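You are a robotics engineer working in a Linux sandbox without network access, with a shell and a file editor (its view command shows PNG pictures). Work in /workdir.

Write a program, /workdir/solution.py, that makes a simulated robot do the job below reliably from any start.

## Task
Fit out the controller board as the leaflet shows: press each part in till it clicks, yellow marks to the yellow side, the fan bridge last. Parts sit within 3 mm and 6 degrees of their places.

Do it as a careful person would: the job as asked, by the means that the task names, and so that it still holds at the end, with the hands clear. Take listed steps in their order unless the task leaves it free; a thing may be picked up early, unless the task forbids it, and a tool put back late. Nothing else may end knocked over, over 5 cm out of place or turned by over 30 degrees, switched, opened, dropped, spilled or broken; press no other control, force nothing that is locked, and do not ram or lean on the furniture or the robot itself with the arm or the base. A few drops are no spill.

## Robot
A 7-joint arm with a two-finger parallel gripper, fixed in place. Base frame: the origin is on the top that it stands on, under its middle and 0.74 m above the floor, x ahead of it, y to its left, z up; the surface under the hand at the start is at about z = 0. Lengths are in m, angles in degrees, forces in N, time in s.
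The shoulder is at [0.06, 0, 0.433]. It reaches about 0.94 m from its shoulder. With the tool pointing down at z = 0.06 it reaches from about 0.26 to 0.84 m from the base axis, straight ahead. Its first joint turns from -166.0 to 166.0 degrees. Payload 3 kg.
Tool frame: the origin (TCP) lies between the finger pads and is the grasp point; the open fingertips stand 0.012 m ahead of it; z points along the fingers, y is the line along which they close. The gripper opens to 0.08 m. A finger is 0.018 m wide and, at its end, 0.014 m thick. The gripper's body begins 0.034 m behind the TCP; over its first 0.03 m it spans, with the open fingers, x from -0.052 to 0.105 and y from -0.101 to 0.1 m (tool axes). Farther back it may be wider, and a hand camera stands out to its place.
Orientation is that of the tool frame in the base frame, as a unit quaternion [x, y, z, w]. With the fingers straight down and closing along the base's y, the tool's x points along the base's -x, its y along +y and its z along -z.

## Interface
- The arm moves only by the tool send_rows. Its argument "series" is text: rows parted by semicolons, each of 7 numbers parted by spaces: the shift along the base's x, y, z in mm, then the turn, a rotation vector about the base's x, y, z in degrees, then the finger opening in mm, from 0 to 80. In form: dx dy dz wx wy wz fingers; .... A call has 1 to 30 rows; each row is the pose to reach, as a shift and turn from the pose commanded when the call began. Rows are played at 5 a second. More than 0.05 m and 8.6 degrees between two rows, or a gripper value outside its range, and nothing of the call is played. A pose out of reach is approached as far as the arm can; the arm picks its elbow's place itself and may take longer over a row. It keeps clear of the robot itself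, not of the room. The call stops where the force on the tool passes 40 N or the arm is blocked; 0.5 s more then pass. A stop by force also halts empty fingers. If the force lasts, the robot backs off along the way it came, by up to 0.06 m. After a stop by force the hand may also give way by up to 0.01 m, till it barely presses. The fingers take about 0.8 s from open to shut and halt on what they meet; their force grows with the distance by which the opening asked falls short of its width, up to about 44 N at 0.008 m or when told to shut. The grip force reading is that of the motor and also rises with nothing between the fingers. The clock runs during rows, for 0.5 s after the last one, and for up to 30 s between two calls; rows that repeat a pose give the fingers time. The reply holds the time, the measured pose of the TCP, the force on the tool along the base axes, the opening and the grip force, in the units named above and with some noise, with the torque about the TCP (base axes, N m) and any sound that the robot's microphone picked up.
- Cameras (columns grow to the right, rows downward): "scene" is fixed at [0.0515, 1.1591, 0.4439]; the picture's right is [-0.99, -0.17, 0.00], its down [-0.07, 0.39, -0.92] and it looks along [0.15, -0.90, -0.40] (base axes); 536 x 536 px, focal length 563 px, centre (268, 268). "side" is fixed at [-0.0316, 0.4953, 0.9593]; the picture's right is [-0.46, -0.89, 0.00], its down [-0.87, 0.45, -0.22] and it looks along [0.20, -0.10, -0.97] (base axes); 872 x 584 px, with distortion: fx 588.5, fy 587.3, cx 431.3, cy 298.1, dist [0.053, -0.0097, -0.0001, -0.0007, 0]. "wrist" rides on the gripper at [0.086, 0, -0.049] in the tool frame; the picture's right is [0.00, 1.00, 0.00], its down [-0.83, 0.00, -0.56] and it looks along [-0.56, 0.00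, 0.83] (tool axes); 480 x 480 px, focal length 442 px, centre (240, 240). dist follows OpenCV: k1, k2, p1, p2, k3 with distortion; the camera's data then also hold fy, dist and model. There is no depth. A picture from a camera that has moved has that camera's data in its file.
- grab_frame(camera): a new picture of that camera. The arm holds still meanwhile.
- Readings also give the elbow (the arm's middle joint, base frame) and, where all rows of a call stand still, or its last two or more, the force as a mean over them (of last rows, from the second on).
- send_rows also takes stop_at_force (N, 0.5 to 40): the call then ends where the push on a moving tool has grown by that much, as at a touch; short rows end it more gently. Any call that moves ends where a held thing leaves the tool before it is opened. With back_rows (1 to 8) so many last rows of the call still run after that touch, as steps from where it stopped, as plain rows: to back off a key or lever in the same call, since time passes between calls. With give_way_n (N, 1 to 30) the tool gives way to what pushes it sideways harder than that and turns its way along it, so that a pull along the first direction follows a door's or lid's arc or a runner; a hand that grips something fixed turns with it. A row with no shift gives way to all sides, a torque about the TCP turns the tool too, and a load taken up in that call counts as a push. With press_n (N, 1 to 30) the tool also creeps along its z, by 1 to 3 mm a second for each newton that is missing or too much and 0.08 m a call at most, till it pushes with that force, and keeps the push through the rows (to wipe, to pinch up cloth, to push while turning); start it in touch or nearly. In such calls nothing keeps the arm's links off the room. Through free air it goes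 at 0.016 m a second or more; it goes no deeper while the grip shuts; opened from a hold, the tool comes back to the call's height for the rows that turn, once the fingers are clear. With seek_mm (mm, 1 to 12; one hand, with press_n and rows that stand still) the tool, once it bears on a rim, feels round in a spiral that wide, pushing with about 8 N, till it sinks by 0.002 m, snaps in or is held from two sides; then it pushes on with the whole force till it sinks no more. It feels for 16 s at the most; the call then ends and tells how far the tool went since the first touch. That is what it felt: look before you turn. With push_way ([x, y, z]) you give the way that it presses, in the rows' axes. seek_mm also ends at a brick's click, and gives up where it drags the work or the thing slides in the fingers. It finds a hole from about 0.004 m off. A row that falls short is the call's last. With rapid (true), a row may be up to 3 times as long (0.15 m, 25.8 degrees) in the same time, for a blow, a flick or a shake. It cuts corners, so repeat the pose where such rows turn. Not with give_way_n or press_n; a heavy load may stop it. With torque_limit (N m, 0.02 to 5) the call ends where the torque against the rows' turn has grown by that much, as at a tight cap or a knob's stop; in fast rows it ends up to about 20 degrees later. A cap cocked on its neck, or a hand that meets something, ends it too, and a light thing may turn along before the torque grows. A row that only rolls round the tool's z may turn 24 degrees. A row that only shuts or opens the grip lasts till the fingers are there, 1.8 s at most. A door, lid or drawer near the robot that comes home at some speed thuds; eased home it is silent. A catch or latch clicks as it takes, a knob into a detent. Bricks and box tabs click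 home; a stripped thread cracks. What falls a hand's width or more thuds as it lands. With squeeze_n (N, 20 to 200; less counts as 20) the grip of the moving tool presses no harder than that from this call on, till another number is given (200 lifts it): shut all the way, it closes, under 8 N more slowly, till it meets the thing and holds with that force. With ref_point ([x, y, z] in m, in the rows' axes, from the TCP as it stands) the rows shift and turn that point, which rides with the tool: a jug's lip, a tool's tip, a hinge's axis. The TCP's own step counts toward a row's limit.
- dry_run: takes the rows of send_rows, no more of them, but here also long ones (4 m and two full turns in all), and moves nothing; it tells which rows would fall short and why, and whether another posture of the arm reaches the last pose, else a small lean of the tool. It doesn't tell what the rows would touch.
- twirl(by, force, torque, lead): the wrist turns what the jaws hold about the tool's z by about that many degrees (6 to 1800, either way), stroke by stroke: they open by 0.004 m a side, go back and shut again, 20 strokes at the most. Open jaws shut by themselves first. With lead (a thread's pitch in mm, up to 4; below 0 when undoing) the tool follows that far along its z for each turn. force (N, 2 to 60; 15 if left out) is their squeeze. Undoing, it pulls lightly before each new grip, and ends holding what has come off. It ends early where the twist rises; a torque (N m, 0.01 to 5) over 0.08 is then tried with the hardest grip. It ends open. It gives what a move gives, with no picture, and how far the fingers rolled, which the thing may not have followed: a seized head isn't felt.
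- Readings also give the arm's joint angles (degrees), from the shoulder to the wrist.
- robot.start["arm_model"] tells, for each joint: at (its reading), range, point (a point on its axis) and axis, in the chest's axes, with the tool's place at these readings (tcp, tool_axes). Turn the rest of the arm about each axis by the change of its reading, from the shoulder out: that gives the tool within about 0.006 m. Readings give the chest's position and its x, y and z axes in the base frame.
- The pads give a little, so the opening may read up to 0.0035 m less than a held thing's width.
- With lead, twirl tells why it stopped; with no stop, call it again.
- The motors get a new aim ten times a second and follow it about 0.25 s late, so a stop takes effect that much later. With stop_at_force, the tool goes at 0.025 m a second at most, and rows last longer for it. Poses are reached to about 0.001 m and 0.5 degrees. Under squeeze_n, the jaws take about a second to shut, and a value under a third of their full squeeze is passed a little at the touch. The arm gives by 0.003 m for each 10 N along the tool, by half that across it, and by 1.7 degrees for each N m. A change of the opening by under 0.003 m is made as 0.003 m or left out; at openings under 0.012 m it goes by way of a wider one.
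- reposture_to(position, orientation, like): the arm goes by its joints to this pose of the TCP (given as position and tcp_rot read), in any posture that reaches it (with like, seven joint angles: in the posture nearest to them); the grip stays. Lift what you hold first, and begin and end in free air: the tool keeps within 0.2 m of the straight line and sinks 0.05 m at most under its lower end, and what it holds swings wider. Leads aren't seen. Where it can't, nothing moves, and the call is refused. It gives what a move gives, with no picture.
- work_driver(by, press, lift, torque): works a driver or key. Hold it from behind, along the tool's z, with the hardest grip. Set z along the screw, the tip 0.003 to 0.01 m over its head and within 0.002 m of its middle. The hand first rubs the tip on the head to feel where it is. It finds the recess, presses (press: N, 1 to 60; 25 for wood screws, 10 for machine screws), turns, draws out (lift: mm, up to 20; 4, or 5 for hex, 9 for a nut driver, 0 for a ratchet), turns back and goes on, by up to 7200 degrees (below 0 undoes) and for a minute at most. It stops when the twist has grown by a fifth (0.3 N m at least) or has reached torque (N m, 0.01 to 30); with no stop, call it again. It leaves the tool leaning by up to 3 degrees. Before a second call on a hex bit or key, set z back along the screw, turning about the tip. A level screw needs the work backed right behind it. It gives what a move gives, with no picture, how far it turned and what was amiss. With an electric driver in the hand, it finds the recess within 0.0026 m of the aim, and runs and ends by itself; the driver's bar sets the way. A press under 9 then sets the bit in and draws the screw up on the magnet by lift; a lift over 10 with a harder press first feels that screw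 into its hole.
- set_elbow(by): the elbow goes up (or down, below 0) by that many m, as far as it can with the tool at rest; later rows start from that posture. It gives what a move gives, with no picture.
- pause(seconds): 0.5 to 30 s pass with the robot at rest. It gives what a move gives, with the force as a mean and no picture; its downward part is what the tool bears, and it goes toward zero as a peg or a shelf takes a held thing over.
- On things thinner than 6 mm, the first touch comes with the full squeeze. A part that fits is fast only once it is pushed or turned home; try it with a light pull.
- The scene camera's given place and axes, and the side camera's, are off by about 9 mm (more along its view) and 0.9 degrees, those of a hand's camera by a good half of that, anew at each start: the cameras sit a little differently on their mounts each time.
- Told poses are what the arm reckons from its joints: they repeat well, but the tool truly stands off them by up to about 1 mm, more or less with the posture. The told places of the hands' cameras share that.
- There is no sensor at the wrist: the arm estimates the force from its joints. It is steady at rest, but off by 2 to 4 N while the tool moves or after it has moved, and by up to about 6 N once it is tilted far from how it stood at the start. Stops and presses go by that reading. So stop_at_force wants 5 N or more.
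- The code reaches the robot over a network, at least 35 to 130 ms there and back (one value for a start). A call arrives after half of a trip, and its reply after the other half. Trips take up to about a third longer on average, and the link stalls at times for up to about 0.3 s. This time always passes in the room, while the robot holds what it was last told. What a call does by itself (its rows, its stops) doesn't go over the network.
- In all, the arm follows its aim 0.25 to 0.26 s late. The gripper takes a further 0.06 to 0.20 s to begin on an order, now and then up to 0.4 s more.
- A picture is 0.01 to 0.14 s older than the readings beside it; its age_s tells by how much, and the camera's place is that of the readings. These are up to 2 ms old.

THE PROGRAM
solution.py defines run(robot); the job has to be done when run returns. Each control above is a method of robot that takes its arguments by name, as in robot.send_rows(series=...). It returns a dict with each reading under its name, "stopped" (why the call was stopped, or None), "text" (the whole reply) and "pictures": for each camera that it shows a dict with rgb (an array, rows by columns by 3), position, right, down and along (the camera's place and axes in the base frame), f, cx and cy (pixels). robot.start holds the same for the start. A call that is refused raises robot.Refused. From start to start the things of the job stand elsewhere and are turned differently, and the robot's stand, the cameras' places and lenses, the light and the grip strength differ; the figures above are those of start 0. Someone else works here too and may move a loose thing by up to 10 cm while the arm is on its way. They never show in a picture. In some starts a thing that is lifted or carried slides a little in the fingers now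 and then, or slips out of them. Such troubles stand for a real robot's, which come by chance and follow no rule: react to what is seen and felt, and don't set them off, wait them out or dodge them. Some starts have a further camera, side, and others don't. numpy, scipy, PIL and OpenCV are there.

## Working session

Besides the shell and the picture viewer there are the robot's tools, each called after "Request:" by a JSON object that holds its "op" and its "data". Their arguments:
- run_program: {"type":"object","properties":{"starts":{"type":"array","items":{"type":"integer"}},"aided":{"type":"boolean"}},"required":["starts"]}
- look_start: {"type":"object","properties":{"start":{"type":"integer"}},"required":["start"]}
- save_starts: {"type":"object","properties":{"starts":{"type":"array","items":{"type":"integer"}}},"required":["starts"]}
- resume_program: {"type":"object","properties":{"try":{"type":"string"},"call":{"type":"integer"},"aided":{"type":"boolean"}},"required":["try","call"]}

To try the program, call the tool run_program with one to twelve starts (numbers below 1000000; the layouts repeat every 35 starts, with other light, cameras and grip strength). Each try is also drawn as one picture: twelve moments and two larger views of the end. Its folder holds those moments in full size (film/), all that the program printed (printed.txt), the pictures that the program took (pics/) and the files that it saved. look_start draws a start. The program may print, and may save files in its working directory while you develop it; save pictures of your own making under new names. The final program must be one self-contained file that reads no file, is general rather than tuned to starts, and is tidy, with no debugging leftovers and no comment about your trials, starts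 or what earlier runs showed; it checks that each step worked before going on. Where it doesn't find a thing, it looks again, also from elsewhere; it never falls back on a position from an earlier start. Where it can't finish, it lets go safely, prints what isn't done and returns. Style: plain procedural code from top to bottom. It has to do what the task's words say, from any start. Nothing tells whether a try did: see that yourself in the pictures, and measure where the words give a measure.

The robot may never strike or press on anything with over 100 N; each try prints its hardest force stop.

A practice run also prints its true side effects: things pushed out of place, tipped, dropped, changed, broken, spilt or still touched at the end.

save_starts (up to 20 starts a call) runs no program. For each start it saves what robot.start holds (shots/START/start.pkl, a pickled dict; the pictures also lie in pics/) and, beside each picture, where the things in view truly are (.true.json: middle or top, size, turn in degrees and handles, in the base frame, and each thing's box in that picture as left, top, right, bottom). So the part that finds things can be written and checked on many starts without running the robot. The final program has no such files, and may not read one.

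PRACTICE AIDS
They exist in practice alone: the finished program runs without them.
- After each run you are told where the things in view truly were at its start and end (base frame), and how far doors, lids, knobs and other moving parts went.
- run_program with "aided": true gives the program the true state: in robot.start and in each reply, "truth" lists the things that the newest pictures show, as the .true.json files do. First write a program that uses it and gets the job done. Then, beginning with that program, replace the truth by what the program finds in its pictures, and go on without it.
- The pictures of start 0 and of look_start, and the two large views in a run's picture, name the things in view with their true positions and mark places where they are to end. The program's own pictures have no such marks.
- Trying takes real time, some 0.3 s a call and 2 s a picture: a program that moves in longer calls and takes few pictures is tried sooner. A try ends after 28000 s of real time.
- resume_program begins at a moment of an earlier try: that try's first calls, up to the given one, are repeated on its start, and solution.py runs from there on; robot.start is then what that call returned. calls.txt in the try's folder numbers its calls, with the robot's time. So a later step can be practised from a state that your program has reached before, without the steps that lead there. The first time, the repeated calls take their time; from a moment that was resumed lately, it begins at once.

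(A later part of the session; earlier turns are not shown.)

```bash
cd /workdir; cat src/s4*.py src/s5*.py src/s6*.py
```

```text
# ------------------------------------------------------------------------------------------- fitting models to edges

def project(picture, points):
    return points[..., :2] / np.maximum(points[..., 2:], 1) * picture.focal + picture.centre


def camera_of(picture):
    return picture.told @ world.camera_error


def seen_from(picture, frame):
    return invert(camera_of(picture)) @ frame


def paint(image, picture, boxes, value):
    """Fills the outlines of boxes, given by their corners in the camera's frame."""
    for corners in boxes:
        ahead, behind = corners[corners[:, 2] > 10], corners[corners[:, 2] <= 10]
        if len(ahead):
            share = (ahead[:, None, 2:] - 10) / (ahead[:, None, 2:] - behind[:, 2:])
            cut = (ahead[:, None] + share * (behind - ahead[:, None])).reshape(-1, 3)
            outline = cv2.convexHull(np.round(project(picture, np.vstack([ahead, cut])) * 4).astype(np.int32))
            cv2.fillConvexPoly(image, outline, value, shift=2)


def visible_edges(model, picture, frame):
    """The edge points that should show in the picture: their numbers, pixels and normals."""
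    points = apply(frame, model.edges)
    pixels = project(picture, points)
    column, row = np.clip(pixels, 0, len(picture.hidden) - 1).astype(int).T
    free = (points[:, 2] > 30) & (picture.hidden[row, column] == 0)
    if picture.relief is not None:
        free &= apply(camera_of(picture), points)[:, 2] > picture.relief[row, column]
    index = np.nonzero(free)[0]
    points, pixels = points[index], pixels[index]
    tangents = project(picture, points + 0.1 * model.ways[index] @ frame[:3, :3].T) - pixels
    normals = tangents[:, ::-1] * [1, -1] / (length(tangents)[:, None] + 1e-9)
    sides = [np.c_[(pixels + side * normals - picture.centre) / picture.focal, np.ones(len(index))] @ frame[:3, :3]
             for side in (-0.7, 0.7)]
    depths, boxes, faces = np.stack([cast(model, invert(frame)[:3, 3], rays) for rays in sides], 1)
    colours = np.where(boxes < 0, -1, model.colours[boxes.astype(int)])
    differ = (colours[0] != colours[1]) | (faces[0] != faces[1]) | (abs(depths[0] - depths[1]) > 2)
    shown = (boxes == model.owners[index]).any(0) & (abs(depths.min(0) - points[:, 2]) < 1.4) & differ
    return index[shown], pixels[shown], normals[shown]


def match_edges(model, picture, frame, reach):
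    """Looks across each of the model's edges, about reach pixels far, for the edge in the picture."""
    index, pixels, normals = visible_edges(model, picture, frame)
    if not len(index):
        return Record(picture=picture, points=np.zeros((0, 3)), pixels=pixels, normals=normals, weights=np.zeros(0))
    steps = np.arange(-np.ceil(2.5 * reach) - 1.5, np.ceil(2.5 * reach) + 1.6, 0.5)
    samples = (pixels[:, None] + steps[:, None] * normals[:, None]).astype(np.float32)
    profile = cv2.remap(picture.image, samples, None, cv2.INTER_LINEAR, borderMode=cv2.BORDER_REPLICATE)
    slope = length(profile[:, 2:] - profile[:, :-2])
    strength = (slope / (slope + 0.06 * length(profile[:, 1:-1]) + 5))[:, 1:-1] ** 2
    peaks = (slope[:, 1:-1] >= slope[:, 2:]) & (slope[:, 1:-1] > slope[:, :-2])
    merit = peaks * strength * np.exp(-0.5 * (steps[2:-2] / reach) ** 2)
    each, best = np.arange(len(index)), merit.argmax(1)
    before, top, after = (slope[each, best + i] for i in range(3))
    offsets = steps[best + 2] + np.clip(0.25 * (before - after) / np.minimum(before - 2 * top + after, -1e-6), -1, 1)
    return Record(picture=picture, points=model.edges[index], pixels=pixels + offsets[:, None] * normals,
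                  normals=normals, weights=strength[each, best] * (merit.max(1) > 0.01))


def solve(matches, frames_of, values, spread, reach):
    """One robust least-squares step. frames_of(values) gives the model's pose in each camera, and the values are
    expected within spread of zero. Returns the values and a quality from 0 to about 0.5."""
    def misses(trial):
        return np.concatenate([((project(m.picture, apply(frame, m.points)) - m.pixels) * m.normals).sum(1)
                               for m, frame in zip(matches, frames_of(trial))])

    weights, miss = np.concatenate([m.weights for m in matches]), misses(values)
    slopes = np.stack([(misses(values + 1e-3 * unit) - miss) / 1e-3 for unit in np.eye(len(values))], 1)
    prior, step = np.asarray(spread, float) ** -2, np.zeros(len(values))
    for _ in range(4):
        trust = weights / (1 + ((miss + slopes @ step) / (0.6 * reach)) ** 2) ** 2 / reach
        step = -np.linalg.solve(slopes.T @ (trust[:, None] * slopes) + np.diag(prior),
                                slopes.T @ (trust * miss) + prior * values)
    return values + step, (weights * np.exp(-((miss + slopes @ step) / 1.0) ** 2)).sum() / (len(weights) + 10)


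def fit_edges(model, pictures, frame, spread, reaches, pivot=np.eye(4)):
    """Moves a model about a pivot, by about spread in the pivot's axes, till its edges lie on those in the pictures."""
    seen, back = [seen_from(picture, frame @ pivot) for picture in pictures], invert(pivot)

    def frames_of(trial):
        return np.array(seen) @ (nudge(trial) @ back)

    values, quality = np.zeros(6), 0
    for reach in reaches:
        matches = [match_edges(model, picture, at, reach) for picture, at in zip(pictures, frames_of(values))]
        values, quality = solve(matches, frames_of, values, spread, reach)
    return frame @ pivot @ nudge(values) @ back, quality


def edge_field(picture):
    """How strongly, and which way, the colour changes at each pixel. Times edge_weights, it tells how well an edge fits."""
    across, down = (cv2.Sobel(picture.image, cv2.CV_32F, *order, scale=0.125) for order in ((1, 0), (0, 1)))
    field = np.dstack([(across * across).sum(2), (across * down).sum(2), (down * down).sum(2)])
    field /= (field[..., 0] + field[..., 2] + (0.06 * length(picture.image) + 5) ** 2)[..., None]
    return cv2.GaussianBlur(field, (0, 0), 1.2) * (picture.hidden == 0)[..., None]


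def edge_weights(normals):
    x, y = normals.T
    return np.c_[x * x - y * y, 4 * x * y, y * y - x * x]


def slide_onto_edges(model, picture, frame, radius):
    """Slides a model across the picture, by up to radius pixels, to where its edges agree best with those seen."""
    field = np.pad(edge_field(picture), ((radius, radius), (radius, radius), (0, 0)))
    seen, size = seen_from(picture, frame), 2 * radius + 1
    _, pixels, normals = visible_edges(model, picture, seen)
    merit = np.zeros((size, size))
    for (column, row), weights in zip(np.round(pixels).astype(int), edge_weights(normals)):
        merit += field[row:row + size, column:column + size] @ weights
    row, column = np.degrees((np.array(np.unravel_index(merit.argmax(), merit.shape)) - radius) / picture.focal)
    return camera_of(picture) @ spin(-row, column) @ seen


# ------------------------------------------------------------------------------------- taking pictures, finding the board

BOARD = make_model(board_boxes(), 2.5)


def read_picture(shot):
    axes = Rotation.from_matrix(np.array([shot['right'], shot['down'], shot['along']]).T).as_matrix()
    tool = pose(axes @ CAMERA[:3, :3].T, tool_now()[:3, 3])
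    picture = Record(tool=tool, told=tool @ CAMERA, focal=shot['f'], centre=np.array([shot['cx'], shot['cy']]) - 0.5,
                     image=cv2.GaussianBlur(shot['rgb'].astype(np.float32), (0, 0), 0.7),
                     hidden=np.zeros(shot['rgb'].shape[:2], np.uint8), evidence=None, relief=None)
    paint(picture.hidden, picture, apply(seen_from(picture, tool), box_corners(fingers(opening_now()))), 1)
    picture.hidden = cv2.dilate(picture.hidden, np.ones((9, 9)), borderValue=1)
    return picture


def take_picture():
    return read_picture(world.robot.grab_frame(camera='wrist')['pictures']['wrist'])


def look_at(point, distances, taken=(), apart=30, tilts=(34, 17, 0, 50), headings=np.arange(0, 360, 20), slant=1.0):
    """A picture of a point from a pose that is quickly reached, looks down steeply (as far as slant asks for that) and
    looks in another direction than the pictures already taken. None if there is no such pose."""
    distance, tilt, heading = grid(distances, tilts, headings)
    poses = pose(position=point) @ tool_pose(heading, tilt) @ pose(CAMERA[:3, :3]) @ shift(z=-distance) @ invert(CAMERA)
    sight = (poses @ CAMERA)[:, :3, 2]
    cost = 3 * slant * abs(tilt - tilts[0]) + 2 * abs(distance - distances[0])
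    for picture in taken:
        cost = cost + 12 * np.maximum(0, apart - np.degrees(np.arccos(np.clip(sight @ picture.told[:3, 2], -1, 1))))
    clear = clearance(poses, hand(80), obstacles(), 12) >= 12
    poses, cost = poses[clear], cost[clear]
    able, joints = reachable(poses)
    cost = cost + abs(joints - joints_now()).max(1, initial=0) + 2 * np.maximum(0, abs(joints[:, 2]) - 15)
    for index in np.nonzero(able)[0][np.argsort(cost[able])][:9:2]:
        if travel(poses[index], 80):
            return take_picture()
    return None


def on_level(picture, pixels, height):
    """Where the rays through these pixels meet a level plane."""
    camera = camera_of(picture)
    rays = np.c_[(pixels - picture.centre) / picture.focal, np.ones(len(pixels))] @ camera[:3, :3].T
    return camera[:3, 3] + rays * (height - camera[2, 3]) / np.minimum(rays[:, 2:], -0.05)


def green_patches(picture):
    """Large green patches as they would lie at the controller's height: middle, heading and sizes, largest first."""
    red, green, blue = np.moveaxis(cv2.blur(picture.image, (3, 3)) + 8, 2, 0)
    mask = ((green > 1.2 * red) & (green > 1.03 * blue)).astype(np.uint8)
    outlines = cv2.findContours(cv2.morphologyEx(mask, cv2.MORPH_CLOSE, np.ones((5, 5))), cv2.RETR_EXTERNAL,
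                                cv2.CHAIN_APPROX_SIMPLE)[0]
    patches = []
    for outline in sorted(outlines, key=cv2.contourArea, reverse=True)[:4]:
        middle, size, heading = cv2.minAreaRect(on_level(picture, outline[:, 0], PCB_TOP)[:, :2].astype(np.float32))
        if min(size) > 30 and 250 < length(middle) < 900:
            patches.append(Record(middle=np.r_[middle, 0], heading=heading + 90 * (size[1] > size[0]),
                                  misfit=abs(max(size) - 204) + abs(min(size) - 126)))
    return sorted(patches, key=lambda patch: patch.misfit)


def board_in(picture, guess, radius=24):
    """The board's pose as this one picture shows it, and the quality of the fit."""
    guess = slide_onto_edges(BOARD, picture, guess, radius)
    return fit_edges(BOARD, [picture], guess, [6, 6, 6, 1, 1, 1.5], [4, 3, 2, 1.5, 1])


def find_board():
    """Looks down from high up, ever farther to both sides, till the controller is recognised. Gives that picture."""
    start = np.degrees(np.arctan2(*tool_now()[1::-1, 3]))
    move(shift(z=max(0, 340 - tool_now()[2, 3])) @ tool_now())
    bearings = np.clip(start, -60, 60) + np.array([0, 40, -40, 80, -80, 120, -120])
    for radius, bearing in zip(*grid((480, 620), bearings[abs(bearings) < 130])):
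        picture = look_at(turn([0, 0, bearing]) @ [radius, 0, 0], (480,), tilts=(34, 25), slant=5)
        for _ in range(3):
            patches = green_patches(picture) if picture else []
            if not patches:
                break
            if patches[0].misfit < 25:
                fits = [board_in(picture, pose(turn([0, 0, patches[0].heading + way]), patches[0].middle), 10)
                        for way in (0, 180)]
                frame, quality = max(fits, key=lambda fit: fit[1])
                if quality > 0.25:
                    world.board = frame
                    return picture
            if length((patches[0].middle - picture.told[:3, 3])[:2]) < 30:
                break
            picture = look_at(patches[0].middle, (480,), tilts=(34, 25), slant=5)
    return None


def calibrate(picture, matches):
    """Adds a picture of the board to those matched so far, and finds from them all how the camera really sits on the
    hand and where the board lies."""
    frame, quality = board_in(picture, world.board)
    if quality < 0.2:
        return
    matches.append(match_edges(BOARD, picture, seen_from(picture, frame), 1))
    level = pose(turn([0, 0, turn_vector(world.board)[2]]), world.board[:3, 3] * [1, 1, 0])
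    values = np.r_[world.camera_error[:3, 3], turn_vector(world.camera_error), np.zeros(6)]
    for reach in (40, 20, 8, 3, 1.5, 1):
        values, _ = solve(matches, lambda v: [invert(m.picture.told @ nudge(v)) @ level @ nudge(v[6:]) for m in matches],
                          values, [6, 6, 6, 0.6, 0.6, 0.6, 20, 20, 0.3, 0.05, 0.05, 3], reach)
    world.camera_error, world.board = nudge(values), level @ nudge(values[6:])


def board_solids():
    limits = [item.limits for item in board_boxes() if item.colour not in ('black', 'yellow', 'label')]
    return solids(limits, world.board)


def overview(aside=0):
    """Overlapping pictures of the kit and the table round it, from its nearer end on."""
    points = apply(world.board, [(x + aside, 20 - 2 * aside, 0) for x in (-330, -200, -70, 60, 190, 300)])
    if length(points[-1] - tool_now()[:3, 3]) < length(points[0] - tool_now()[:3, 3]):
        points = points[::-1]
    headings = turn_vector(world.board)[2] + np.array([0, 90, 180, 270, 20, 70, 110, 160, 200, 250, 290, 340])
    pictures = [look_at(point, (400, 360, 320), tilts=(34, 22, 46, 10), headings=headings, slant=3) for point in points]
    return [picture for picture in pictures if picture]


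def learn_scene():
    """Finds the board and calibrates the camera on it. Gives the pictures of the overview, or None."""
    matches, picture = [], find_board()
    if not picture:
        return None
    calibrate(picture, matches)
    world.furniture = [board_solids(), leaflet_solids(world.board @ shift(y=150), 320)]
    pictures, close = overview(), []
    for _ in range(3):
        picture = look_at(apply(world.board, (0, 0, PCB_TOP)), (210,), close, 55, tilts=(0,))
        close += [picture] if picture else []
    for picture in pictures + close:
        calibrate(picture, matches)
    world.furniture[0] = board_solids()
    return pictures if len(matches) > 3 else None


def leaflet_solids(foot, half_width):
    return solids([(-half_width, half_width, 0, 200, 0, 285)], foot @ spin(-19))


# ------------------------------------------------------------------------------------------------ evidence of colours

EDGE = COLOUR_NAMES.index('paper') + 1
VIVID = slice(COLOUR_NAMES.index('yellow'))
GREYS = slice(COLOUR_NAMES.index('white'), EDGE)
STAND_AND_SHADOW = joined(STAND, solids([(-208, 151, -146, 226, 0, 60)]))


def expected_colours(picture):
    """The colour that each pixel would have without the loose parts."""
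    labels = np.full(picture.hidden.shape, COLOUR_NAMES.index('table'), np.uint8)
    for corners, colour in zip(apply(seen_from(picture, world.board), BOARD.corners), BOARD.colours):
        paint(labels, picture, [corners], int(colour))
    return labels


def is_ground(labels):
    return (labels == COLOUR_NAMES.index('kit')) | (labels == COLOUR_NAMES.index('table'))


def learn_white(pictures):
    kit = [picture.image[(expected_colours(picture) == COLOUR_NAMES.index('kit')) & (picture.hidden == 0)]
           for picture in pictures]
    world.white = np.median(np.vstack(kit), 0).astype(np.float32)


def colour_likelihoods(picture, labels):
    """The log likelihood of each colour at each pixel, with soft shadows evened out."""
    logs = np.log(picture.image / world.white + 0.06)
    red, blue, light = logs[..., 0] - logs[..., 1], logs[..., 2] - logs[..., 1], logs.mean(2)
    ground = is_ground(labels) & (picture.hidden == 0) & (abs(red + 0.04) < 0.11) & (abs(blue - 0.07) < 0.14)
    shade = np.zeros_like(light)
    for tolerance in (0.8, 0.4, 0.25):
        weights = (ground & (abs(light - shade) < tolerance)).astype(np.float32)
        total, count = (cv2.blur(cv2.blur(values, (99, 99)), (99, 99)) for values in (weights * light, weights))
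        shade = (total + 0.01 * total.sum() / (count.sum() + 1)) / (count + 0.01)
    maps = []
    for red_0, blue_0, red_1, blue_1, scatter, mean, spread in COLOURS.values():
        way_red, way_blue = red_1 - red_0, blue_1 - blue_0
        span = (way_red ** 2 + way_blue ** 2) ** 0.5
        share = np.clip(((red - red_0) * way_red + (blue - blue_0) * way_blue) / span ** 2, 0, 1)
        miss = ((red - red_0 - share * way_red) ** 2 + (blue - blue_0 - share * way_blue) ** 2) / scatter ** 2
        miss += ((light - shade - mean) / spread) ** 2
        maps.append(-4 * np.log1p(miss / 6) - float(np.log(scatter * (2.5 * scatter + span) * spread)))
    return np.array(maps)


def evidence_of(picture):
    """For each colour of the parts, how much better than the empty scene it explains each pixel (-50 to 50). One more
    layer tells of edges that the empty scene doesn't have."""
    if picture.evidence is None:
        paint(picture.hidden, picture, apply(invert(camera_of(picture)), box_corners(STAND_AND_SHADOW)), 1)
        labels = expected_colours(picture)
        maps = colour_likelihoods(picture, labels)
        empty, near = maps.max(0) - 2.5, np.ones((5, 5))
        for colour in np.unique(labels):
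            empty = np.where(cv2.dilate((labels == colour).astype(np.uint8), near), np.maximum(empty, maps[colour]), empty)
        evidence = np.clip(20 * (maps[:EDGE] - empty), -50, 50)
        evidence[VIVID] = [cv2.erode(layer, np.ones((3, 3))) for layer in evidence[VIVID]]
        plain = is_ground(labels) & (cv2.dilate(labels, near) == cv2.erode(labels, near))
        evidence[GREYS] = np.where(plain, evidence[GREYS], np.minimum(evidence[GREYS], 0))
        slope = sum(cv2.Sobel(picture.image, cv2.CV_32F, *order, scale=0.125) ** 2 for order in ((1, 0), (0, 1))).sum(2)
        slope = cv2.GaussianBlur(slope / (slope + (0.025 * length(picture.image) + 2) ** 2), (0, 0), 0.8)
        picture.evidence = (np.concatenate([evidence, [(70 * slope - 20) * np.where(plain, 1, 0.3)]])
                            * (picture.hidden == 0)).astype(np.int8)
    return picture.evidence


def layer_at(picture, layer, points):
    """The values of a picture's layer at points of the base frame; zero where they are out of view."""
    pixels = project(picture, apply(invert(camera_of(picture)), points))
    column, row = np.moveaxis(np.clip(pixels + 0.5, 0, len(layer) - 1).astype(int), -1, 0)
    return layer[row, column] * (picture.hidden[row, column] == 0)


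def find_leaflet(pictures):
    """The middle of the leaflet's foot: paper shows just above that line, and none before or beside it."""
    along = np.arange(-200, 201, 20)
    points = [(x, y, max(0, 2.9 * y), np.sign(y)) for x in along for y in (-14, -4, 1.5, 3)]
    points = np.array(points + [(side * x, y, 2.9 * y, -1) for side in (-1, 1) for x in (220, 240, 270) for y in (1, 6)])
    paper = [np.clip(evidence_of(picture)[COLOUR_NAMES.index('paper')], -15, 30) for picture in pictures]
    foot = world.board @ shift(y=195)
    for size in (1, 0.25):
        x, y, heading = grid(np.arange(-200, 201, 40) * size, np.arange(-75, 76, 5) * size, np.arange(-18, 19, 2) * size)
        feet = foot @ shift(x, y) @ spin(z=heading)
        values = sum(layer_at(picture, layer, apply(feet, points[:, :3])) @ points[:, 3]
                     for picture, layer in zip(pictures, paper))
        foot = feet[(values - 0.3 * abs(x) * size).argmax()]
    return foot if values.max() > 600 else None


def cloth_solids(pictures):
    """Low boxes wherever the pictures agree on something large and blue."""
    x, y = grid(np.arange(-640, 641, 20), np.arange(-300, 301, 20))
    votes, points = np.zeros(len(x)), apply(world.board, np.c_[x, y, np.full(len(x), 15)])
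    for picture in pictures:
        blue = (evidence_of(picture)[COLOUR_NAMES.index('blue')] > 10).astype(np.uint8)
        votes += layer_at(picture, 3.0 * cv2.morphologyEx(blue, cv2.MORPH_OPEN, np.ones((30, 30))) - 2, points)
    return solids([(u - 10, u + 10, v - 10, v + 10, 0, 32) for u, v in zip(x[votes > 0], y[votes > 0])], world.board)
```

```bash
cd /workdir; cat src/s7*.py
```

```text
# ------------------------------------------------------------------------------------------------- finding the parts

SIGHTS = sphere_points(260)
RANDOM = np.random.default_rng(0)


def skin(kind, sight):
    """Samples of the faces and edges that show from one direction: point, evidence layer and weight of each."""
    model, faces, edges = kind.model, 110, 70
    eye = pose(frame_along(-sight), kind.middle + 12 * kind.radius * sight)
    corners = apply(invert(eye), kind.corners)
    low, high = corners[:, :2].min(0) * 1.08, corners[:, :2].max(0) * 1.08
    spots = low + (high - low) * (np.arange(6 * faces)[:, None] * [0.754878, 0.56984] % 1)
    rays = np.c_[spots / (12 * kind.radius), np.ones(len(spots))] @ eye[:3, :3].T
    depths, boxes, _ = cast(model, eye[:3, 3], rays)
    hits = np.resize(np.nonzero(boxes >= 0)[0], faces)
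    area = np.prod(high - low) * (boxes >= 0).mean()
    canvas = Record(focal=36 * kind.radius, centre=400, relief=None, hidden=np.zeros((800, 800), np.uint8))
    shown = visible_edges(model, canvas, invert(eye))[0]
    picks = shown[np.linspace(0, len(shown) - 1, edges).astype(int)]
    return np.r_[np.c_[eye[:3, 3] + depths[hits, None] * rays[hits], model.colours[boxes[hits]], [area / faces] * faces],
                 np.c_[model.edges[picks], [EDGE] * edges, [0.3 * area / edges] * edges]]


def prepare_kinds():
    for name, kind in KINDS.items():
        kind.name, kind.model = name, make_model(kind.boxes, 2.5 if name == 'fan bridge' else 1.2)
        kind.corners = box_corners(solids(kind.body + kind.pins)).reshape(-1, 3)
        kind.middle = (kind.corners.min(0) + kind.corners.max(0)) / 2
        kind.radius = float(length(kind.corners - kind.middle).max())
        kind.skins = np.array([skin(kind, sight) for sight in SIGHTS], np.float32)
        kind.rests = np.array([np.eye(4), spin(180)] + [spin(y=-tilt) @ spin(z=way) for tilts, ways in (
            (kind.sides, (90, -90)), (kind.ends, (0, 180))) for tilt in tilts for way in ways])
        kind.turns = np.concatenate([all_round(kind.rests, 6), all_round(invert(pose(frame_along(sphere_points(110)))), 20)])
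        kind.grips = None


def all_round(frames, step):
    return (spin(z=np.arange(0, 360, step))[:, None] @ frames).reshape(-1, 4, 4)


def blot_out(view, part):
    frames, halves = part_solids(part)
    paint(view.relief, view, apply(invert(camera_of(view)), box_corners((frames, halves + 1))), 999)


def among(picture, parts, boxes=slice(None)):
    """The picture with a relief: at each pixel, the height below which these parts or the board's boxes hide things."""
    evidence_of(picture)
    view = Record(**{**vars(picture), 'relief': np.full(picture.hidden.shape, -3, np.float32)})
    for corners, low, high in zip(apply(seen_from(picture, world.board), BOARD.corners[boxes]), BOARD.low, BOARD.high):
        paint(view.relief, view, [corners], (low[2] + high[2]) / 2 - 2)
        paint(view.relief, view, [corners[1::2]], high[2] - 1)
    for part in parts:
        blot_out(view, part)
    return view


def skins_seen(kind, seen):
    return kind.skins[((invert(seen)[:, :3, 3] - kind.middle) @ SIGHTS.T).argmax(1)]


def merits(kind, poses, pictures):
    """How well the pictures bear out each pose: the mean over the pictures of evidence times area."""
    total = np.zeros(len(poses))
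    for picture in pictures:
        seen = seen_from(picture, poses).astype(np.float32)
        samples, evidence, camera = skins_seen(kind, seen), evidence_of(picture), camera_of(picture).astype(np.float32)
        points = samples[..., :3] @ np.swapaxes(seen[:, :3, :3], 1, 2) + seen[:, None, :3, 3]
        column, row = np.clip(project(picture, points) + 0.5, 0, evidence.shape[1] - 1).astype(np.int32).T
        shown = (points @ camera[2, :3] + camera[2, 3]).T > picture.relief[row, column]
        total += (evidence[samples[..., 3].T.astype(np.int32), row, column] * samples[..., 4].T * shown).sum(0)
    return total / 50 / len(pictures)


def support_heights(point):
    """The least and the greatest height at which a thing near this point can rest."""
    x, y, _ = apply(invert(world.board), point)
    near = ((BOARD.low[:, :2] - 14 < (x, y)) & (BOARD.high[:, :2] + 14 > (x, y))).all(1)
    return KIT_TOP * (abs(x) < 280 and abs(y - 10) < 90), BOARD.high[near, 2].max(initial=0)


def guesses_at(kind, spot):
    """Poses of a part, turned every way and resting on something, that put its colour on a spot of a picture."""
    camera, (floor, ceiling) = camera_of(spot.picture), support_heights(spot.point)
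    turns = pose(position=spot.point) @ kind.turns
    samples = skins_seen(kind, seen_from(spot.picture, turns))
    weights = np.isin(samples[..., 3], spot.layers) * samples[..., 4]
    if kind.radius > 50 and spot.area < 2600:
        weights = weights * (samples[..., 0] > 0)
    shows = weights.sum(1) > 0.3 * min(spot.area, weights.sum(1).max())
    turns = kind.turns[shows]
    anchors = (samples[shows, :, :3] * weights[shows, :, None]).sum(1) / weights[shows].sum(1)[:, None]
    turns = turns @ pose(position=-anchors)
    bottom, ray = apply(turns, kind.corners)[..., 2].min(1, initial=0), spot.point - camera[:3, 3]
    levels = sorted({floor, min(ceiling, KIT_TOP), ceiling if ceiling > HOLDER_TOP else floor})
    return np.concatenate([pose(position=camera[:3, 3] + ray * (level - bottom - camera[2, 3])[:, None] / ray[2]) @ turns
                           for level in levels])


def distinct(kind, poses, values, count, apart):
    """The best poses whose corners lie that far from each other's."""
    corners, chosen, values = apply(poses, kind.corners[:8]), [], values.copy()
    while len(chosen) < count and values.max() > -np.inf:
        chosen.append(values.argmax())
        values[length(corners - corners[chosen[-1]]).mean(1) < apart] = -np.inf
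    return poses[chosen]


def search(kind, guesses, pictures, count):
    """Improves the best guesses by ever smaller random steps. Gives the poses and their merits, best first."""
    floor, ceiling = support_heights(apply(guesses[0], kind.middle))
    centre = pose(position=kind.middle)

    def judged(poses):
        bottom = apply(poses, kind.corners)[..., 2].min(1)
        astray = np.maximum(0, abs(bottom - np.clip(bottom, floor - 1, ceiling)) - 2)
        return merits(kind, poses, pictures) - 0.2 * kind.radius * astray ** 2

    poses = distinct(kind, guesses, judged(guesses), 3 * count, 0.3 * kind.radius)
    for size in (2, 1.6, 1.3, 1, 0.8, 0.6, 0.45, 0.3):
        steps = RANDOM.normal(size=(len(poses), 50, 6)) * size * np.repeat([0.7, 65 / kind.radius], 3)
        steps[:, 0] = 0
        trials = poses[:, None] @ centre @ nudge(steps) @ invert(centre)
        values = judged(trials.reshape(-1, 4, 4)).reshape(len(poses), -1)
        poses = distinct(kind, trials[np.arange(len(poses)), values.argmax(1)], values.max(1),
                         count * (2 if size > 1 else 1), 0.3 * kind.radius)
    return poses, judged(poses)


def showing(pictures, point, margin):
    """The pictures in which a point shows with some room round it."""
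    chosen = []
    for picture in pictures:
        at = apply(invert(camera_of(picture)), point)
        column, row = np.clip(project(picture, at + margin * CORNERS), 0, len(picture.hidden) - 1).astype(int).T
        chosen += [picture] if at[2] > 50 and not picture.hidden[row, column].any() else []
    return chosen


def spots_in(picture, colours):
    """Patches of the given colours in a picture: where they lie and how large they are."""
    layers = [COLOUR_NAMES.index(colour) for colour in colours]
    mask = ((evidence_of(picture)[layers].max(0) > 22) & (picture.relief < 999)).astype(np.uint8)
    mask = cv2.morphologyEx(cv2.morphologyEx(mask, cv2.MORPH_OPEN, np.ones((2, 2))), cv2.MORPH_CLOSE, np.ones((4, 4)))
    _, _, stats, middles = cv2.connectedComponentsWithStats(mask)
    points = on_level(picture, middles[1:], 18)
    areas = stats[1:, 4] * (apply(invert(camera_of(picture)), points)[:, 2] / picture.focal) ** 2
    return [Record(picture=picture, point=point, area=area, layers=layers) for point, area in zip(points, areas)]


def likely_spots(pictures, kind, colours):
    """One spot for each place where the colours could belong to such a part, the largest first."""
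    least, most = (500, 9000) if kind.radius > 50 else (8, 800)
    spots = [spot for picture in pictures for spot in spots_in(picture, colours) if least < spot.area < most]
    chosen = []
    for spot in sorted(spots, key=lambda spot: -spot.area):
        if all(length(spot.point - other.point) > 0.9 * kind.radius for other in chosen):
            chosen.append(spot)
    return chosen


def middle_of(part):
    return apply(part.pose, part.kind.middle)


def new_part(kind, poses, merit, views):
    """A part at the first of these poses. It is sure once it has been seen closely."""
    return Record(kind=kind, pose=poses[0], others=poses, merit=merit, views=views, sure=False, seated=False)


def candidates(kind, pictures, colours, allowed, count):
    """The best pose of such a part at each allowed spot of the colours."""
    found = []
    for spot in [spot for spot in likely_spots(pictures, kind, colours) if allowed(spot.point)][:count]:
        views, guesses = showing(pictures, spot.point, 6)[:4] or [spot.picture], guesses_at(kind, spot)
        if len(guesses):
            poses, values = search(kind, guesses, views, 3)
            found.append(new_part(kind, poses, values[0], views))
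    return found


def relay_in_holder(pictures, allowed):
    """The relay has its holder's colour, so there it's known by its edges alone."""
    kind, frame = KINDS['relay'], world.board @ shift(*[place[1:] for place in HOLDERS if place[0] == 'relay'][0], HOLDER_TOP)
    views = showing(pictures, frame[:3, 3], 12)
    if not views or not allowed(frame[:3, 3]):
        return []
    frame, quality = fit_edges(kind.model, views, frame, [0.7, 0.7, 0.3, 1, 1, 1], [2, 1.5, 1])
    note('  holder q %.2f' % quality) #D
    return [new_part(kind, frame[None], 600 * quality, views)] if quality > 0.17 else []


def on_table(point):
    """Whether a point lies where parts may lie: near the kit and before the leaflet."""
    x, y, _ = apply(invert(world.board), point)
    along, behind, _ = apply(invert(world.leaflet), point)
    return abs(x) < 540 and -300 < y < 300 and (behind < 5 or abs(along) > 240)


def overlap(part, blocks):
    """How deep the part's body reaches into these boxes."""
    body = solids(part.kind.body)
    return -min(clearance(part.pose[None], (body[0][i:i + 1], body[1][i:i + 1]), blocks, 0)[0] for i in range(len(body[0])))


def identify(pictures, names, known, allowed):
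    """The parts of the named kinds that show beside the known ones. Those with a strong colour come first; what is left
    of yellow, gold and grey may then be a radio, a relay or a driver on its head."""
    vivid = [(name, [KINDS[name].sign]) for name in KINDS if KINDS[name].sign in COLOUR_NAMES[VIVID]]
    faint = [(name, ['yellow', 'gold']) for name in ('radio', 'relay', 'blue driver', 'red driver')]
    parts, views = [], [among(picture, known) for picture in pictures]
    for searches in (vivid, faint + [('relay', ['slate'])]):
        found = [part for name, colours in searches if name in names
                 for part in candidates(KINDS[name], views, colours, allowed, 10)]
        for part in sorted(found, key=lambda part: -part.merit):
            blocks = joined(world.furniture[0], *map(part_solids, known + parts))
            if merits(part.kind, part.pose[None], part.views)[0] > max(10, part.merit / 2) and (
                    part.merit > 80 or overlap(part, blocks) < 4):
                parts.append(part)
                for view in views:
                    blot_out(view, part)
    return parts + (relay_in_holder(views, allowed) if 'relay' in names else [])


def settle(part):
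    """Where a part is about in one of its resting poses, makes that exact."""
    kind, middle = part.kind, middle_of(part)
    up = kind.rests[(kind.rests[:, 2, :3] @ part.pose[2, :3]).argmax(), 2, :3]
    swing_by = np.degrees(np.cross(part.pose[:3, :3] @ up, [0, 0, 1]))
    rested = pose(turn(swing_by), middle) @ pose(position=-middle) @ part.pose
    bottom = apply(rested, kind.corners)[:, 2].min()
    gap = bottom - KIT_TOP * (bottom > KIT_TOP / 2)
    if length(swing_by) < 7 and (abs(gap) < 3 or up[2] > 0.99):
        part.pose = shift(z=-gap * (abs(gap) < 3 and (up[2] < 0.99 or kind.tipping is not None))) @ rested


def sharpen(part, views):
    """Fits the best poses of a part to the edges in close pictures and keeps the one that agrees best."""
    kind, reach = part.kind, [6, 4] * (part.kind.radius > 50) + [3, 2, 1.5, 1]
    fits = [fit_edges(kind.model, views, frame, [2, 2, 2, 6, 6, 6], reach, pose(position=kind.middle))
            for frame in [*part.others, part.pose @ spin(z=180)]]
    poses, qualities = map(np.array, zip(*fits))
    values = merits(kind, poses, views)
    best = (values + 30 * kind.radius * qualities).argmax()
    part.pose, part.merit = poses[best], values[best]
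    part.sure = len(views) > 1 and qualities[best] > (0.12 if part.merit > 90 else 0.19)
    note('  seen', kind.name, where(part.pose), 'merit', values.round(), qualities.round(2), '' if part.sure else 'UNSURE') #D
    keep(views, part, 'seen') #D
    settle(part)


def others_than(part):
    return [other for other in world.parts if other is not part]


def wanted_kinds():
    """The kinds to look for: those of the steps still to do, but not the bridge while its place is known."""
    steps = STEPS[sum(part.seated for part in world.parts):]
    return {step[0] for step in steps} - {part.kind.name for part in world.parts if part.sure and part.kind.radius > 50}


def survey(pictures):
    """Finds the loose parts roughly. Those that have been seen closely are kept if they still show in their places."""
    for part in [part for part in world.parts if not part.seated]:
        views = [among(picture, []) for picture in showing(pictures, middle_of(part), 6)]
        if views and (not part.sure or merits(part.kind, part.pose[None], views)[0] < 20):
            world.parts.remove(part)
    for part in identify(pictures, wanted_kinds(), world.parts, on_table):
        part.views = None
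        world.parts.append(part)
        note('  rough', part.kind.name, where(part.pose), round(part.merit)) #D


def look_from_sides(point, count, distances, apart, taken=()):
    pictures = []
    for _ in range(count):
        picture = look_at(point, distances, [*taken, *pictures], apart, (34, 20, 48, 6, -8, 60))
        pictures += [picture] if picture else []
    return pictures


def inspect(part):
    """Looks closely at a part from two sides, and finds it and its neighbours anew. True if such a part is there."""
    point, large = middle_of(part), part.kind.radius > 50
    pictures = look_from_sides(point, 2, (270, 240, 300) if large else (150, 180, 220), 35, part.views or ())
    world.parts = [other for other in others_than(part) if other.seated or other.kind.radius > 50
                   or length(middle_of(other) - point) > 40 or len(showing(pictures, middle_of(other), 8)) < 2]
    known = [middle_of(other) for other in world.parts]

    def allowed(at):
        near = length((at - point)[:2]) < (110 if large else 55)
        return near and on_table(at) and all(length(at - other) > 12 for other in known)

    found = identify(pictures, wanted_kinds(), world.parts, allowed) if pictures else []
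    for new in found:
        sharpen(new, [among(picture, world.parts) for picture in showing(pictures, middle_of(new), 4) or pictures])
        new.views = None if new.sure else [Record(told=picture.told) for picture in pictures]
        if new.sure or new.merit > 60:
            world.parts.append(new)
    return any(new.kind is part.kind and new in world.parts for new in found)


def find_again(part):
    """Looks for a part that may have moved: closely where it was, and if it isn't there, round about."""
    if not inspect(part):
        note('! look around') #D
        survey(look_from_sides(middle_of(part), 3, (330, 290, 370), 25))


def find(name):
    """A loose part of this kind that has been seen closely. If none is known, looks at whatever might be one, then
    over the whole table again."""
    for attempt in range(4):
        if attempt > 1:
            note('! overview') #D
            survey(overview(40 * (attempt - 2)))
        for part in sorted(world.parts, key=lambda part: (part.kind.name != name, -part.merit)) + [None]:
            ready = [other for other in world.parts if other.kind.name == name and other.sure and not other.seated]
            if ready:
                return min(ready, key=lambda other: tilt_of(other.pose))
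            if part in world.parts and not part.sure and (part.kind.name == name or attempt and part.merit > 40):
                find_again(part) if part.kind.name == name and part.merit > 100 else inspect(part)
    return None


def track(part, view, turned, shifts, pivot, spread):
    """Finds a part near its expected pose in one picture, trying each of the turned poses with each of the shifts and
    then fitting edges about the pivot. Gives the pose and the quality of the fit."""
    kind, field, trials, values = part.kind, edge_field(view), [], []

    def worth(poses, edges):
        moved = length(apply(poses, kind.middle) - middle_of(part)) / 1.2
        angle = np.minimum(angle_between(poses, part.pose), 10) * kind.radius / 70
        return merits(kind, poses, [view]) + kind.radius * (30 * edges - 0.7 * np.log1p(moved ** 2 + angle ** 2))

    for frame in turned:
        trials.append(pose(position=shifts) @ frame)
        index, _, normals = visible_edges(kind.model, view, seen_from(view, frame))
        pixels = project(view, apply(seen_from(view, trials[-1]), kind.model.edges[index]))
        column, row = np.clip(pixels + 0.5, 0, len(field) - 1).astype(int).transpose(2, 0, 1)
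        values.append(worth(trials[-1], (field[row, column] * edge_weights(normals)).sum((1, 2)) / (len(index) + 10)))
    guesses = [part.pose, *distinct(kind, np.concatenate(trials), np.concatenate(values), 4, 1.5)]
    fits = [fit_edges(kind.model, [view], guess, spread, [2, 1.5, 1], invert(guess) @ pivot) for guess in guesses]
    poses, qualities = map(np.array, zip(*fits))
    best = worth(poses, qualities).argmax()
    TRACKED[:] = worth(poses, qualities).round(), qualities.round(2) #D
    return poses[best], qualities[best]
```

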